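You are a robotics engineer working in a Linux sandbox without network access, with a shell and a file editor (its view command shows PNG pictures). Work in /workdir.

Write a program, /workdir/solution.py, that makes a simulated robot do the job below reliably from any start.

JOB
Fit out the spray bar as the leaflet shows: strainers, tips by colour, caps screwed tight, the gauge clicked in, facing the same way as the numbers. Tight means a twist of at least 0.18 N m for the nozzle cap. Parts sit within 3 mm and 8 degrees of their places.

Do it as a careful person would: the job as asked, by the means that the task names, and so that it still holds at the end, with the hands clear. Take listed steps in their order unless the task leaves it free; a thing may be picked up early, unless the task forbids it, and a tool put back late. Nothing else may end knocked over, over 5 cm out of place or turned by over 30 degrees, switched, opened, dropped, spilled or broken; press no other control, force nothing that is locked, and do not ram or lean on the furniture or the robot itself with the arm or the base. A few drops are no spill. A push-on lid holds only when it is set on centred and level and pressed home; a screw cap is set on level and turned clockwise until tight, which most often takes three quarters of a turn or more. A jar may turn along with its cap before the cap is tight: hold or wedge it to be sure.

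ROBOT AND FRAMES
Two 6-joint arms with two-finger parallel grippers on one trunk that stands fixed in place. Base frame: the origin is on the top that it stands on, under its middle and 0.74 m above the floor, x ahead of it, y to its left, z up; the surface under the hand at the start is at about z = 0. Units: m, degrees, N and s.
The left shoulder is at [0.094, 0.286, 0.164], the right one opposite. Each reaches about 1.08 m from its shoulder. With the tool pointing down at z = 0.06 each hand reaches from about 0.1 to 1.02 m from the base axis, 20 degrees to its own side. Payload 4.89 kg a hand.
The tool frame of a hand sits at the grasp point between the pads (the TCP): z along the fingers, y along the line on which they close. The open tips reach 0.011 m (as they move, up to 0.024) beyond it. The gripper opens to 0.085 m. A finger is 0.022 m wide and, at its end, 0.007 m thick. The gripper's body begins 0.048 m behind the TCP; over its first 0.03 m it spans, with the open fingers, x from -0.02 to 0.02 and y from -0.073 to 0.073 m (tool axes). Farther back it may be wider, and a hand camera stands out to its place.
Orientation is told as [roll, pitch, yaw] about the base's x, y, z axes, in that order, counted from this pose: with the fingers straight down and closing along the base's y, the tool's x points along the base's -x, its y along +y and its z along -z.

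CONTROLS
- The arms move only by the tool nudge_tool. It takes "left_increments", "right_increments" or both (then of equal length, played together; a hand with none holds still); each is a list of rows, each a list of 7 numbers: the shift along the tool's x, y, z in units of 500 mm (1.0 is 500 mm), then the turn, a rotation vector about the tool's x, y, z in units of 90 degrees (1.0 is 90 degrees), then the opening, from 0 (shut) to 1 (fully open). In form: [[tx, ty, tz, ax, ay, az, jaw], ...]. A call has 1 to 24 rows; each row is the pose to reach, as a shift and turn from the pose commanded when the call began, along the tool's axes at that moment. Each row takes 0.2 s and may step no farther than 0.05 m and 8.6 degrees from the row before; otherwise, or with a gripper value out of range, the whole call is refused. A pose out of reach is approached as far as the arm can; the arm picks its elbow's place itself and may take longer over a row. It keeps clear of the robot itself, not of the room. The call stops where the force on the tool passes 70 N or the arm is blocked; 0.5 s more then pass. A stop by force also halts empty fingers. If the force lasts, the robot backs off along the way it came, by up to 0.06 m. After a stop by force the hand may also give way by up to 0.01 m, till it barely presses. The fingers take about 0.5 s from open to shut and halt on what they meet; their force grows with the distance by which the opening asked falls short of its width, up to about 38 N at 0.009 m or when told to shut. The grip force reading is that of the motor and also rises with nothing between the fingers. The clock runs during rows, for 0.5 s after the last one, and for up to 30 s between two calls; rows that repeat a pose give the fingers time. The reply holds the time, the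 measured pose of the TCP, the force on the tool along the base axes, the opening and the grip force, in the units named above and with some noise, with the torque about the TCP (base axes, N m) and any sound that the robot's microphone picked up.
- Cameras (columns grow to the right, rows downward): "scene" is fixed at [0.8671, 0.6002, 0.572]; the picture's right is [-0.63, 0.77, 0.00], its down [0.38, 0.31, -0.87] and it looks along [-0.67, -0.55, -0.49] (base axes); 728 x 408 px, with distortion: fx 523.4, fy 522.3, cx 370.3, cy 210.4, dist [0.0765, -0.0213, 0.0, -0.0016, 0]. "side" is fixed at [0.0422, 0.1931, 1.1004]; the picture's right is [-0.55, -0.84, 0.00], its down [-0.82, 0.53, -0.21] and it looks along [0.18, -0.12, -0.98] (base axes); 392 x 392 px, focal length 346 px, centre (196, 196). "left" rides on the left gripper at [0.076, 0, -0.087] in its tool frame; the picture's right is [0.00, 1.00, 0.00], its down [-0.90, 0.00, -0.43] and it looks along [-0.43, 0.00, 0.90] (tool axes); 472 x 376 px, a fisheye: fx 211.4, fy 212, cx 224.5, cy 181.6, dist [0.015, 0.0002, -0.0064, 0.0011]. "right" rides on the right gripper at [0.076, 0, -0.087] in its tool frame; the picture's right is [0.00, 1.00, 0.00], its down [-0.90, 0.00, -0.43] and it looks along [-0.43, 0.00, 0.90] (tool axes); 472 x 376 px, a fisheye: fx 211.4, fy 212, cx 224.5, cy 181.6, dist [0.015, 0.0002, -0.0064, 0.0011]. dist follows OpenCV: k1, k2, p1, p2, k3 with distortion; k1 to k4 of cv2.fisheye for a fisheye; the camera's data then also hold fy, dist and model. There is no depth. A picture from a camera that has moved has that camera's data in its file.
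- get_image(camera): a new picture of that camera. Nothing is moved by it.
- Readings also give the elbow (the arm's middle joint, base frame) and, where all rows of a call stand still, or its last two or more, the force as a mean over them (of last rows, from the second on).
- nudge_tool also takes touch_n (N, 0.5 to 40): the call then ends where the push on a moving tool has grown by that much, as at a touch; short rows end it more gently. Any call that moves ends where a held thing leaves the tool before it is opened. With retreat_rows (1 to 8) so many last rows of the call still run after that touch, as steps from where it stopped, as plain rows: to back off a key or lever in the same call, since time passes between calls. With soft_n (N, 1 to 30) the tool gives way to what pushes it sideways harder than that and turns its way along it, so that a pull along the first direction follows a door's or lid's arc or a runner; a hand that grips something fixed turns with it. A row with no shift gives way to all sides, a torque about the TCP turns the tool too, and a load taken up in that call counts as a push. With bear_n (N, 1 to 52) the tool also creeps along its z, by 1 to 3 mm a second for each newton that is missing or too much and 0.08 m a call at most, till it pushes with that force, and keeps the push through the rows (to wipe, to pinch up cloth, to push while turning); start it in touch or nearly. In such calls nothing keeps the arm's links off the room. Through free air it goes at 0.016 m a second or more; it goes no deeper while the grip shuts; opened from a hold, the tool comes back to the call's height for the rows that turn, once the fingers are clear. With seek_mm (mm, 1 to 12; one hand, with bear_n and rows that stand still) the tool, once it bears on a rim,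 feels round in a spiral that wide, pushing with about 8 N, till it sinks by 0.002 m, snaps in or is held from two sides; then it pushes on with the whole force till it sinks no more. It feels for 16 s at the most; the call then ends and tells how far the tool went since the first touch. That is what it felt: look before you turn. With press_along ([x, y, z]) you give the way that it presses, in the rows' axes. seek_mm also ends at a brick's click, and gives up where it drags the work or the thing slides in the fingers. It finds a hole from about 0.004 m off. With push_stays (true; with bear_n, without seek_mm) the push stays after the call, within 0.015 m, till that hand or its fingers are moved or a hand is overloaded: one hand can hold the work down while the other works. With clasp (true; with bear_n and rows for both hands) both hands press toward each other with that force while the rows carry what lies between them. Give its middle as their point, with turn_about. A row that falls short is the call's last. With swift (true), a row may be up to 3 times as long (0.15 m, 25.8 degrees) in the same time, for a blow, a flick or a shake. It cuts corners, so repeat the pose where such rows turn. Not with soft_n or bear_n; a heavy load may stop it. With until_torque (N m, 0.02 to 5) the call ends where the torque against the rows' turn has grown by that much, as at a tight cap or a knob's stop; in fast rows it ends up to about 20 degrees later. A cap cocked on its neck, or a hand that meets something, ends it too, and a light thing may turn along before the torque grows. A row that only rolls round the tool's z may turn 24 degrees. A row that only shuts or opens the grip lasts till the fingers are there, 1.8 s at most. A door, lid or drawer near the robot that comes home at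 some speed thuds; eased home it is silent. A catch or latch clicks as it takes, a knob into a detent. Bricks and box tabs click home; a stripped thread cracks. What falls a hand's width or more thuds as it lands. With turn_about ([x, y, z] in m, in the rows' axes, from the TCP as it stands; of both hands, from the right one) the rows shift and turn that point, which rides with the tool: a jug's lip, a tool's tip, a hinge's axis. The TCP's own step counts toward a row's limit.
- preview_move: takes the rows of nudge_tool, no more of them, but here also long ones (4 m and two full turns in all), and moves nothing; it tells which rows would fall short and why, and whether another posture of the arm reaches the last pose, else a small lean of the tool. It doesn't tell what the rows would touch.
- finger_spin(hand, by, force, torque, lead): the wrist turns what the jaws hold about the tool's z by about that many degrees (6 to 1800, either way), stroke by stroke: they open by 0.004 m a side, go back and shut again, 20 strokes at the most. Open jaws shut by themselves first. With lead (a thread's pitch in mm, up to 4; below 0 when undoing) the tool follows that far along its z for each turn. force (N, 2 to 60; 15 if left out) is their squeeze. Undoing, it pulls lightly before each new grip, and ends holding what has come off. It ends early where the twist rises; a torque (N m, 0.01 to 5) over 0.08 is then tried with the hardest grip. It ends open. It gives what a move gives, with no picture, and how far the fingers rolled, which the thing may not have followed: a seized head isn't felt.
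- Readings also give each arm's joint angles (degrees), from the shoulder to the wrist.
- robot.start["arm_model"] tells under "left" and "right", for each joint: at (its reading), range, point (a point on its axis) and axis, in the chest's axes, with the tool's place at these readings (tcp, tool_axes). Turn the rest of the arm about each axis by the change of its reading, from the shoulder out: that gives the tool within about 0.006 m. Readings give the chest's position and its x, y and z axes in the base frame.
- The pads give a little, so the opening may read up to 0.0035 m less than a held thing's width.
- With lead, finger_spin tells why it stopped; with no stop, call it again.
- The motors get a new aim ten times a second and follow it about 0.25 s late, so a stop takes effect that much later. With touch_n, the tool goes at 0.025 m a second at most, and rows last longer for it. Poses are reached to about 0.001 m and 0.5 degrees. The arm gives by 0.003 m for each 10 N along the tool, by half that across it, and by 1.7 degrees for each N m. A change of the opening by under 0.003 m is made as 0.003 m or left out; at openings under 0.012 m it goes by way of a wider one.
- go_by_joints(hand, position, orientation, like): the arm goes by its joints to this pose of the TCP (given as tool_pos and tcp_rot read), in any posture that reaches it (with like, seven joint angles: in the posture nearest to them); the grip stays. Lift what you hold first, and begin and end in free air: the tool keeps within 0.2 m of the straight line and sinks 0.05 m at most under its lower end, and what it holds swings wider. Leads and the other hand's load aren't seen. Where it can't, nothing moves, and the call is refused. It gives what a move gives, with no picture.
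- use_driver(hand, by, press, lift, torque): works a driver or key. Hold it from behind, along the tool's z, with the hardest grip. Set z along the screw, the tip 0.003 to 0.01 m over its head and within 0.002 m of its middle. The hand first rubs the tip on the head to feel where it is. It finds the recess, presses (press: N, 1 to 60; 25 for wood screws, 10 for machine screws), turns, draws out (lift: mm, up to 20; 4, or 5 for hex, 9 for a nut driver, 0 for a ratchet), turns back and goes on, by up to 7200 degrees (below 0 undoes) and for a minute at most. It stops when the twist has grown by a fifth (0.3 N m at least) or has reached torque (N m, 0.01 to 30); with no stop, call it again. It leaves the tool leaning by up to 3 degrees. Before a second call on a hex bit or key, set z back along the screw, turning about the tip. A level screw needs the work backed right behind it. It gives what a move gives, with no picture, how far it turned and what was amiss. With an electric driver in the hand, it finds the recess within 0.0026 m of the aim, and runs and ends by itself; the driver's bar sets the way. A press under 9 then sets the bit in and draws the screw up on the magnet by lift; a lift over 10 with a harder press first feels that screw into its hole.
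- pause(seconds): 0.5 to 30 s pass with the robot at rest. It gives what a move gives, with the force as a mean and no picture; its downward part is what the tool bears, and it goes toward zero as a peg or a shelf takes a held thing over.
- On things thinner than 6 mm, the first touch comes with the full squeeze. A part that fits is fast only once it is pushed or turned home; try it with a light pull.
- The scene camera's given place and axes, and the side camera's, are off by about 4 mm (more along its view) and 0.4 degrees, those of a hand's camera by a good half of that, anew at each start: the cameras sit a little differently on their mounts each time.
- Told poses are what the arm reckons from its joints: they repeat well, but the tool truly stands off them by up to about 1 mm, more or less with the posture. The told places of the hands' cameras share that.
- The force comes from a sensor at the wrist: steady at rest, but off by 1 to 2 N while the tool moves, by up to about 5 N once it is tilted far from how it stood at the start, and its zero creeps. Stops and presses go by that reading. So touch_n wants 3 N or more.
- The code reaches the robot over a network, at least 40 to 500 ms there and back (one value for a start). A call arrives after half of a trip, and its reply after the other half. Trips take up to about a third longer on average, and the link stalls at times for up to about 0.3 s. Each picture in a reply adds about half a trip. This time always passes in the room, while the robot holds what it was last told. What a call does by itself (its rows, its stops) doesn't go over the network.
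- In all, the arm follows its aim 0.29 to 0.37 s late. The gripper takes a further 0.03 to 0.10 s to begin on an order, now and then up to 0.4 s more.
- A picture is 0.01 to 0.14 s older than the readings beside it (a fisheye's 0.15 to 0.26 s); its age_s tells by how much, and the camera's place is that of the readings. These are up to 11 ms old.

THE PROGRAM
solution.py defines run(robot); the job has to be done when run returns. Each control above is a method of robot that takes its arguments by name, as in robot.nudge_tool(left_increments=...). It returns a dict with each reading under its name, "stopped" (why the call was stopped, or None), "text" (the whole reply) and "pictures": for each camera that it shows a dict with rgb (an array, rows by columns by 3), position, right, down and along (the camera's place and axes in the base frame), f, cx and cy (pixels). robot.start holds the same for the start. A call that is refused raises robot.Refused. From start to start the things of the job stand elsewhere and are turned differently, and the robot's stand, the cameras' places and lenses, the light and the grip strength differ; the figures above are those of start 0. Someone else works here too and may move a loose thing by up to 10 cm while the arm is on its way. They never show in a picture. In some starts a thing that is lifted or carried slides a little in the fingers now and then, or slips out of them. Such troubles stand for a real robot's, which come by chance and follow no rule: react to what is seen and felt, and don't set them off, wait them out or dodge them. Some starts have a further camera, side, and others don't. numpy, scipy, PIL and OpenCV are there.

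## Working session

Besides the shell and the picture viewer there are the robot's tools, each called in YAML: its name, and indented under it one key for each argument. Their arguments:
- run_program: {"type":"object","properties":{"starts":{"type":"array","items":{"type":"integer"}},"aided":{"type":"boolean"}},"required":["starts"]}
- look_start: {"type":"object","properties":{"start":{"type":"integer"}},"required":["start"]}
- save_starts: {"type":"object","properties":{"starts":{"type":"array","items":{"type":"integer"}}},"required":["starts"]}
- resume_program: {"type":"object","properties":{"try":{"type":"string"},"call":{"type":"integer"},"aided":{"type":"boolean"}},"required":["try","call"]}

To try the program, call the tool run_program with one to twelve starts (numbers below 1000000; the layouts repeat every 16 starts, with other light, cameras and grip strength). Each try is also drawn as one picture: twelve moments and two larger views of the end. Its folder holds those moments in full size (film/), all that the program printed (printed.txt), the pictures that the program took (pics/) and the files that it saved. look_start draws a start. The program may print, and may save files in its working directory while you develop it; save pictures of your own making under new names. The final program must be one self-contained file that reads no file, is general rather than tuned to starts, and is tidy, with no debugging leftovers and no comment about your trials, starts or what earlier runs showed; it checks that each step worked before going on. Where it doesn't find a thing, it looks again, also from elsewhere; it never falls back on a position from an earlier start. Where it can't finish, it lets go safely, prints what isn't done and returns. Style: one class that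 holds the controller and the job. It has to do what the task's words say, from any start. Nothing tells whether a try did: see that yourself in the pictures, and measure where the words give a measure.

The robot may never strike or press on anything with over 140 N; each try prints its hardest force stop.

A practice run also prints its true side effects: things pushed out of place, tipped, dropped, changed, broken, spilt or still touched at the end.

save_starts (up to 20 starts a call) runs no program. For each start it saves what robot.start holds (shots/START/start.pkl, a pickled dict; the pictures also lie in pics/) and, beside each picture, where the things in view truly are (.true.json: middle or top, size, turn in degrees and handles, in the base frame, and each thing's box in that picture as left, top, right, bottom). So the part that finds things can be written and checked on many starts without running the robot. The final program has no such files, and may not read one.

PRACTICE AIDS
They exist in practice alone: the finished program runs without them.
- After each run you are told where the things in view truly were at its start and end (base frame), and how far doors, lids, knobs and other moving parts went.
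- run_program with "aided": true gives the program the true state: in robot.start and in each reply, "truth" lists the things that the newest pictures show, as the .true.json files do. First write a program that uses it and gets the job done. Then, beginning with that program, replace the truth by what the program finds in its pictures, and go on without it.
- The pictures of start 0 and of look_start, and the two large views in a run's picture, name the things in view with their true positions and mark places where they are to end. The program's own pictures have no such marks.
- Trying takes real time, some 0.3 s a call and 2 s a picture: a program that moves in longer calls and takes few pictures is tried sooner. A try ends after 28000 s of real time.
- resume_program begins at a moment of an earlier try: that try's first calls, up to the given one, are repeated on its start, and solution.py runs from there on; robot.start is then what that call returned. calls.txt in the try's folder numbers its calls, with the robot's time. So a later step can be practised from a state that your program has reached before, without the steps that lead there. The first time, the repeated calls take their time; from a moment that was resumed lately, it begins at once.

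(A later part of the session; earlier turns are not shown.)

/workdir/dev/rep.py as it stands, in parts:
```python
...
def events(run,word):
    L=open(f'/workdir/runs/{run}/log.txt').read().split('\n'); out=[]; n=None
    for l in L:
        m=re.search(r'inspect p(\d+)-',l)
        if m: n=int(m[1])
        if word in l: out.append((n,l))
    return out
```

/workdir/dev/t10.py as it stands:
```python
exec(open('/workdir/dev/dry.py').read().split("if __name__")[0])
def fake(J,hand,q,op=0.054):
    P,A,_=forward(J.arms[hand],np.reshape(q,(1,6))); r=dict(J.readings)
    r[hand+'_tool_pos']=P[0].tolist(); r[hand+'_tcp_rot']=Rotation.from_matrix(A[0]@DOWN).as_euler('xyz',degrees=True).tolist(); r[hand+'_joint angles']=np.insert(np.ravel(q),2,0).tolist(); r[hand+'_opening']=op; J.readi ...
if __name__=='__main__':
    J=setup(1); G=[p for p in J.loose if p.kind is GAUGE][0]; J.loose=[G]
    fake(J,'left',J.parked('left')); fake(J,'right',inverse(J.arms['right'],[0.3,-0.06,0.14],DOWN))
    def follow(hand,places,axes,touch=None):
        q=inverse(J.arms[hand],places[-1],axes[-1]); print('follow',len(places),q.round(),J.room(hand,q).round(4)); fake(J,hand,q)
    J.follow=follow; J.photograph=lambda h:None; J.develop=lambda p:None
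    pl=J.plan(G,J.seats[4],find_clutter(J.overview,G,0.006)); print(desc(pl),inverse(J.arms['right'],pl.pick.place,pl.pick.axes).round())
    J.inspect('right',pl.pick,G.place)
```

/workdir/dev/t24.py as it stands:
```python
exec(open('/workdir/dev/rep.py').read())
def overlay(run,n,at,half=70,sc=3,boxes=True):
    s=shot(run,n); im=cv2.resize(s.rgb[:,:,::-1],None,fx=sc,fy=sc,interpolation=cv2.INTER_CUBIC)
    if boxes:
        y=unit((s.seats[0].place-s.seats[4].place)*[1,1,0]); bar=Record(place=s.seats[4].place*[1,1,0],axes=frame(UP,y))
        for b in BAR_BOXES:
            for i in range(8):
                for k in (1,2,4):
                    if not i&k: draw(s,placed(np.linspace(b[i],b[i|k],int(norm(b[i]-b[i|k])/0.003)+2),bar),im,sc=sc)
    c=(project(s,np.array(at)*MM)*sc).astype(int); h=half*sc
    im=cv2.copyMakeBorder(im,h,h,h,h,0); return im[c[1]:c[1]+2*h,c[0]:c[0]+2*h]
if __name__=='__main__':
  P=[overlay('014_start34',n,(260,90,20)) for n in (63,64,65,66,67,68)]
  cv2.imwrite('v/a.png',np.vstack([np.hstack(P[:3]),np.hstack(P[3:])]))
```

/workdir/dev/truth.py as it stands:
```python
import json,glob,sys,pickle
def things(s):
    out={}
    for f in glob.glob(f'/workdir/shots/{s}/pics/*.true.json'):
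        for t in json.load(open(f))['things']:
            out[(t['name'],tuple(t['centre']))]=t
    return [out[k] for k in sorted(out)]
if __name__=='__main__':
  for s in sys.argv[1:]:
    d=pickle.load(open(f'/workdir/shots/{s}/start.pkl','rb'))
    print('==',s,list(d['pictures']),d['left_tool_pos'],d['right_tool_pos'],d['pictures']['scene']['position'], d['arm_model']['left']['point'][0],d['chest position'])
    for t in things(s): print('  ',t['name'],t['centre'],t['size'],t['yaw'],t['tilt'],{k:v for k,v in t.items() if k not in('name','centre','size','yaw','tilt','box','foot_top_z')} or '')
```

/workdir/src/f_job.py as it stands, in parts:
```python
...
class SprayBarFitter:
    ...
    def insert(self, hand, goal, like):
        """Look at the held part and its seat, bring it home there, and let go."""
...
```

```bash
cd /workdir && for s in 38 39 34; do echo "#### $s"; grep -n "== green tip 3 try 0" -A22 runs/014_start$s/log.txt | cut -c1-200; done; python3 - <<'E'
import sys; sys.path.insert(0,'dev')
from truth import things
for s in (2,6,7,15):
    print(s,[(t['name'][-6:],[round(x*1e3) for x in t['centre']],t['tilt'],t['yaw']) for t in things(s) if 'centre' in t])
E
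```

```text
#### 38
165:  691 c292 == green tip 3 try 0 real 845
166-  691 c292   plan left c0.4(0.3 0.1 0.0) lean10 w13 tilt 10>10 
167-  701 c297   inspect p79-80 [[-13, -40, -60], [-12, 40, -60]]
168-  701 c297   locate green tip (343.9 222.6 18.0) t0 h0 m0.90 TRUE-est (1.1 0.4 0.0) t0 y-90
169-  701 c297   plan left c0.5(0.5 0.1 0.0) lean10 w13 tilt 10>10 
170-  710 c300   closed op 13.2 off (0.1 -0.4 -0.2)
171-  714 c302   DROP at (343.6 154.9 139.1)
172-  714 c303     >  heard: thud F [-0.1, -0.9, -0.1] op 0.0221
173-  716 c304 !! SETBACK dropped for a test
174-  720 c305 == green tip 3 try 1 real 874
175-  739 c315 stock p84 eyes ['(-1.7 0.9 0.2)', '(-1.3 1.0 2.7)'] socket (298.0 -173.0 74.5) gau[332, -319]0.94 cap[180, -383]0.95 cap[125, -232]0.94 cap[359, -407]0.94 cap[239, -219]0.93 gre[329, 18
176-  739 c315   plan left c1.0(0.7 0.0 0.3) lean0 w13 tilt 0>0 
177-  751 c319   inspect p85-86 [[-16, 39, -61], [-14, -39, -59]]
178-  751 c319   locate green tip (331.0 183.1 9.0) t108 h-67 m0.95 TRUE-est (1.0 -1.1 -0.0) t109 y-173
179-  751 c319   plan right c8.7(5.6 0.1 1.0) lean-120 w21 tilt 12>12 STAGE (180.0 105.0 9.1) t108
180-  765 c324   inspect p87-88 [[-16, -23, -59], [-17, 60, -60]]
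181-  765 c324   locate green tip (331.8 182.0 9.1) t108 h-66 m0.95 TRUE-est (0.2 0.0 -0.1) t109 y-173
182-  765 c324   plan right c7.7(7.3 0.1 0.3) lean-120 w21 tilt 12>12 STAGE (180.0 105.0 9.1) t108
183-  768 c326     > stopped in row 16 (right hand): TOUCH on  F [0.1, 0.1, 0.0] op 0.0352
184-  772 c326   closed op 35.2 off (0.2 0.2 7.3)
185-  772 c326 !! SETBACK the fingers met something on their way to the green tip
186-  775 c327 == green tip 3 try 2 real 937
187-  775 c327   plan right c8.8(7.5 1.3 0.0) lean130 w21 tilt 22>22 STAGE (180.0 105.0 9.1) t108
#### 39
105:  430 c204 == green tip 3 try 0 real 522
106-  430 c204   plan left c0.1(0.1 0.1 0.0) lean10 w13 tilt 10>10 
107-  436 c208   inspect p57-58 [[-13, 40, -60], [-13, -40, -60]]
108-  436 c208   locate green tip (318.9 106.1 9.0) t108 h-177 m0.96 TRUE-est (1.1 -0.1 0.0) t108 y-91
109-  436 c208   plan right c9.1(3.7 2.4 1.0) lean100 w21 tilt 8>59 STAGE (185.0 -180.0 11.4) t41
110-  448 c213   inspect p59-60 [[-20, -40, -85], [-17, 40, -59]]
111-  448 c213   locate green tip (319.5 106.5 9.1) t108 h-177 m0.96 TRUE-est (0.5 -0.5 -0.1) t108 y-91
112-  448 c213   plan right c6.8(3.4 2.4 1.0) lean100 w21 tilt 8>59 STAGE (185.0 -180.0 11.4) t41
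113-  451 c215     > stopped in row 16 (right hand): TOUCH on  F [0.5, -0.1, 1.9] op 0.0352
114-  455 c215   closed op 35.2 off (0.0 0.3 4.4)
115-  455 c215 !! SETBACK the fingers met something on their way to the green tip
116-  457 c216 == green tip 3 try 1 real 549
117-  457 c216   plan right c7.6(4.1 3.2 0.3) lean-90 w21 tilt 18>49 STAGE (185.0 -180.0 11.4) t41
118-  467 c221   inspect p61-62 [[-11, -40, -60], [-5, 40, -82]]
119-  467 c221   locate green tip (319.4 106.9 9.0) t108 h-177 m0.97 TRUE-est (0.6 -0.9 -0.0) t108 y-91
120-  467 c221   plan right c7.5(4.0 3.2 0.3) lean-90 w21 tilt 18>49 STAGE (185.0 -180.0 11.4) t41
121-  470 c223     > stopped in row 16 (right hand): TOUCH on  F [0.2, -0.5, 1.6] op 0.0352
122-  474 c223   closed op 35.2 off (-0.3 0.5 8.5)
123-  474 c223 !! SETBACK the fingers met something on their way to the green tip
124-  476 c224 == green tip 3 try 2 real 565
125-  476 c224   plan right c8.1(4.7 2.4 1.0) lean100 w21 tilt 8>59 STAGE (185.0 -180.0 11.4) t41
126-  486 c229   inspect p63-64 [[-16, 40, -60], [-20, -39, -85]]
127-  486 c229   locate green tip (319.4 106.5 9.1) t108 h-177 m0.96 TRUE-est (0.6 -0.5 -0.1) t108 y-91
#### 34
106:  450 c192 == green tip 3 try 0 real 560
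107-  450 c192 !! SETBACK no grip reaches the green tip
108-  450 c192 == green tip 3 try 1 real 560
109-  450 c192 !! SETBACK no grip reaches the green tip
110-  450 c192 == green tip 3 try 2 real 560
111-  450 c192 !! SETBACK no grip reaches the green tip
112-  450 c192 == green tip 3 try 3 real 560
113-  450 c192 !! SETBACK no grip reaches the green tip
114-  450 c192 == green tip 3 try 4 real 561
115-  494 c215 stock p62 eyes ['(-0.6 0.5 1.1)', '(1.2 0.3 -2.5)'] socket (249.4 -223.2 74.5) gau[433, -273]0.96 cap[170, -371]0.97 cap[238, -349]0.96 cap[477, -417]0.96 cap[362, -262]0.95 gre[273, 93
116-  494 c215   plan right c6.3(4.2 0.3 1.8) lean-20 w13 tilt 20>20 
117-  521 c221   inspect p63-64 [[-19, 40, -61], [-18, -40, -60]]
118-  521 c221   locate green tip (275.2 95.0 12.0) t0 h0 m0.98 TRUE-est (-0.2 0.0 -0.0) t0 y-76
119-  521 c221   plan right c4.3(3.2 0.1 1.0) lean-10 w13 tilt 10>10 
120-  525 c223     > stopped in row 9 (right hand): TOUCH on   F [0.8, -0.2, 0.8] op 0.0278
121-  527 c223   closed op 27.8 off (0.8 0.0 23.5)
122-  527 c223 !! SETBACK the fingers met something on their way to the green tip
123-  530 c224 == green tip 3 try 5 real 659
124-  530 c224   plan left c5.8(4.7 0.1 1.0) lean-10 w13 tilt 10>10 
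125-  548 c231   inspect p65-66 [[-17, -40, -61], [-16, 40, -60]]
126-  548 c231   locate green tip (274.8 95.1 12.1) t0 h0 m0.98 TRUE-est (0.2 -0.1 -0.1) t0 y-76
127-  548 c231   plan left c6.1(5.0 0.1 1.0) lean-10 w13 tilt 10>10 
128-  551 c233     > stopped in row 4 (left hand): TOUCH on t  F [-0.4, 0.8, 0.4] op 0.0266
2 [(' block', [295, 245, 6], 0, -90.0), (' block', [375, -370, 11], 0, -90.0), ('eaflet', [596, -154, 133], 0, -91.0), ('le cap', [171, -370, 18], 0, 167.0), ('le cap', [239, -348, 18], 0, -72.0), ('le cap', [363, -261, 10], 0, -19.0), ('le cap', [478, -417, 10], 0, 72.0), ('rainer', [97, 239, 17], 0, -56.0), ('rainer', [123, 199, 17], 0, -56.0), ('rainer', [150, 159, 17], 0, -56.0), ('rainer', [200, 66, 8], 80, -168.0), (' gauge', [434, -273, 11], 90, 16.0), ('ay tip', [227, 328, 12], 0, -75.0), ('ay tip', [275, 95, 12], 0, -76.0), ('ay tip', [356, 266, 12], 0, 128.0), ('ay tip', [381, 150, 12], 0, -75.0)]
6 [(' block', [345, 295, 6], 0, -90.0), (' block', [395, -252, 11], 0, -70.0), ('eaflet', [569, -82, 133], 0, -90.0), ('le cap', [129, -230, 18], 0, -27.0), ('le cap', [183, -382, 10], 0, -63.0), ('le cap', [242, -217, 18], 0, 121.0), ('le cap', [362, -407, 10], 0, 86.0), ('rainer', [32, 135, 12], 0, -19.0), ('rainer', [154, 332, 12], 0, -170.0), ('rainer', [211, 419, 12], 0, -94.0), ('rainer', [255, 271, 17], 0, -90.0), (' gauge', [335, -318, 11], 90, 144.0), ('ay tip', [345, 223, 18], 0, -90.0), ('ay tip', [345, 271, 18], 0, -90.0), ('ay tip', [399, 296, 12], 0, -25.0), ('ay tip', [497, 351, 12], 0, -175.0)]
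7 [(' block', [359, 201, 6], 0, -84.0), (' block', [425, -420, 11], 0, -90.0), ('eaflet', [582, -63, 133], 0, -83.0), ('le cap', [75, -263, 10], 0, -57.0), ('le cap', [273, -439, 18], 0, -75.0), ('le cap', [336, -413, 18], 0, -65.0), ('le cap', [362, -548, 10], 0, 155.0), ('rainer', [129, 21, 12], 0, -5.0), ('rainer', [140, 109, 12], 0, 156.0), ('rainer', [154, 198, 12], 0, -85.0), ('rainer', [182, 319, 12], 0, -113.0), (' gauge', [539, -324, 11], 90, -90.0), ('ay tip', [168, 44, 12], 0, 176.0), ('ay tip', [243, 331, 12], 0, 119.0), ('ay tip', [320, 106, 9], 108, -91.0), ('ay tip', [417, 207, 9], 108, 88.0)]
15 [(' block', [345, 295, 6], 0, -90.0), ('eaflet', [569, 44, 133], 0, -106.0), ('le cap', [49, -189, 10], 0, -11.0), ('le cap', [140, -199, 10], 0, -153.0), ('le cap', [326, -351, 18], 0, -57.0), ('le cap', [374, -93, 10], 0, 50.0), ('rainer', [167, 308, 12], 0, -73.0), ('rainer', [184, 259, 12], 0, 64.0), ('rainer', [195, 79, 12], 0, 39.0), ('rainer', [201, 405, 12], 0, 150.0), (' gauge', [438, -276, 11], 90, 32.0), ('ay tip', [333, 121, 12], 0, -28.0), ('ay tip', [394, 265, 12], 0, 176.0), ('ay tip', [403, 335, 12], 0, -110.0), ('ay tip', [421, 386, 12], 0, -103.0)]
```

```bash
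cd /workdir && export OMP_NUM_THREADS=1 && cat > dev/t29.py <<'E'
exec(open('/workdir/dev/t24.py').read().split("if __name__")[0])
P=[overlay('014_start34',n,(260,90,20),half=80,sc=2) for n in (63,64,66)]+[overlay('014_start39',n,(320,106,10),half=80,sc=2) for n in (57,58,59)]+[overlay('014_start38',n,(331,183,10),half=80,sc=2) for n in (85,86,87)]+[overlay('014_start47',n,(333,121,10),half=80,sc=2) for n in events('014_start47','locate green')[0][0]+np.array([0,1,1])]
cv2.imwrite('v/a.png',np.vstack([np.hstack(P[k:k+3]) for k in range(0,12,3)]))
E
python3 dev/t29.py
```

```text
(no output)
```

View /workdir/v/a.png

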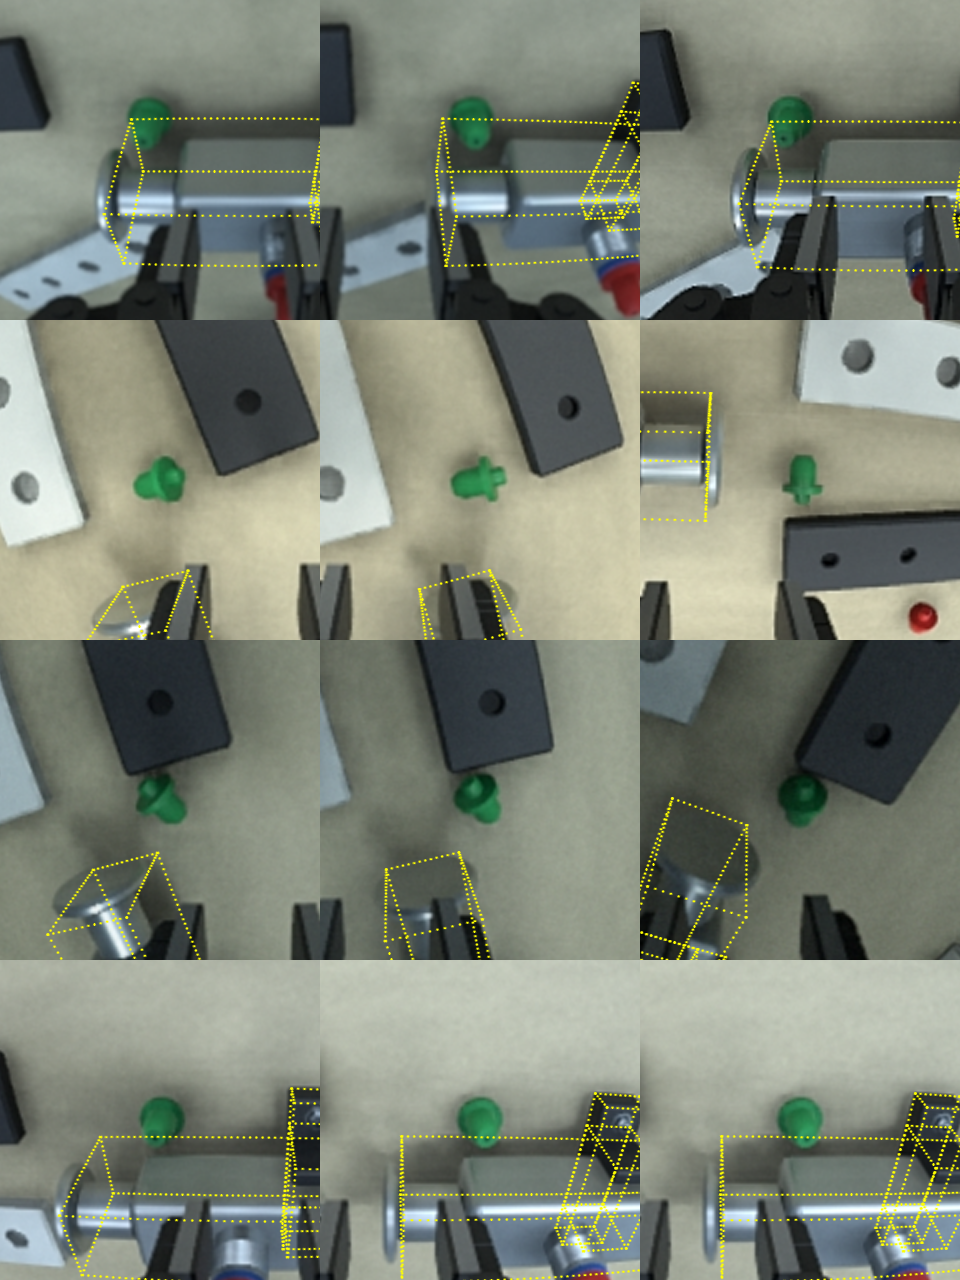

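```bash
cd /workdir && export OMP_NUM_THREADS=1 && python3 dev/t23.py; grep -B8 -A3 leant runs/014_start47/log.txt | cut -c1-170;  grep -B8 -A3 leant runs/014_start36/log.txt | cut -c1-170; ls runs/014_start47/film
```

```text
{'base': array([0.06  , 0.4201, 0.1639]), 'side': np.float64(-1.0), 'limits': array([[-166.,  166.],
       [ -91.,  108.],
       [  20.,  157.],
       [ -62.,  269.],
       [  20.,  160.],
       [-171.,  171.]]), 'shoulder': np.float64(0.13795623999999998), 'offset': np.float64(0.13397657), 'upper': np.float64(0.42506752458809377), 'fore': np.float64(0.39203774685548437), 'link': np.float64(0.09994508065316952), 'tool': np.float64(0.24203002088842396)}
014_start47 270 4.7 [[ 41.  44. 149. 241.  49. 150.]] [0.218 0.283 0.087] [[86.0, 101.0, 109.0], [87.0, 98.0, 103.0], [64.0, 74.0, 79.0]]
013_start23 270 3.2 [[ 51.  41. 136. 229.  57. 157.]] [0.25  0.187 0.095] [[89.0, 102.0, 109.0], [97.0, 105.0, 108.0], [76.0, 87.0, 92.0]]
  247 c121   upright mounted strainer (299.5 -44.5 64.8) m0.93 d (-0.1 0.3 -1.0) TRUE-est (0.5 -0.5 1.2) t0 y0
  247 c121 == strainer 4 try 0 real 343
  247 c121   plan left c1.3(1.0 0.3 0.0) lean-20 w21 tilt 20>20 
  259 c127   inspect p35-36 [[-18, -40, -60], [-19, 40, -60]]
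  259 c127   locate strainer (212.0 197.3 8.5) t80 h91 m0.80 TRUE-est (0.0 0.7 3.5) t180 y87
  259 c127   locate strainer (211.8 198.0 12.0) t180 h-180 m0.97 TRUE-est (0.2 0.0 0.0) t180 y87
  259 c127   plan left c8.8(3.1 4.7 1.0) lean140 w13 tilt 40>60 STAGE (180.0 -90.0 8.6) t80
  269 c130   closed op 13.3 off (0.2 0.4 0.4)
  279 c135     > stopped in row 8 (left hand): the arm was blocked (forearm on something outside);  the left forearm leant on something, up to 101 N|hardest press of base
  282 c135   lowered short 17.4 F [3.7, 0.8, -0.4]
  282 c136     >  hardest press of base, trunk or arm so far: 99 N|stops so far: 1 F [3.6, 0.8, -0.5] op 0.0274
  283 c137     >  hardest press of base, trunk or arm so far: 99 N|stops so far: 1 F [2.8, 1.4, -1.6] op 0.0274
 2193 c720   spun 720 (362.0, True) (299.9 -110.1 95.1)
 2195 c721 == gauge 5 try 0 real 2832
 2195 c721   plan right c6.9(1.8 3.5 1.6) lean-40 w40 tilt 50>57 
 2206 c726   inspect p171-172 [[-8, 20, -57], [-7, -60, -56]]
 2206 c726   locate gauge (474.3 -406.9 10.9) t90 h26 m0.98 TRUE-est (-0.3 0.9 0.1) t90 y117
 2206 c726   dial [ 0.  0. -1.] True
 2206 c726   plan right c7.0(1.8 3.5 1.6) lean-40 w40 tilt 50>57 
 2216 c729   closed op 38.9 off (0.3 -0.6 -0.1)
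 2224 c732     >  the right wrist leant on something, up to 13 N F [1.3, 0.2, 1.0] op 0.0389
 2231 c734     > stopped in row 11 (right hand): TOUCH on  F [0.6, -0.1, 2.8] op 0.0389
 2234 c734   lowered short 2.2 F [0.6, -0.1, 2.8]
 2244 c738 Traceback (most recent call last):
00_0s.png
01_46s.png
02_99s.png
03_140s.png
04_202s.png
05_285s.png
06_447s.png
07_618s.png
08_835s.png
09_1057s.png
10_1250s.png
11_1439s.png
```

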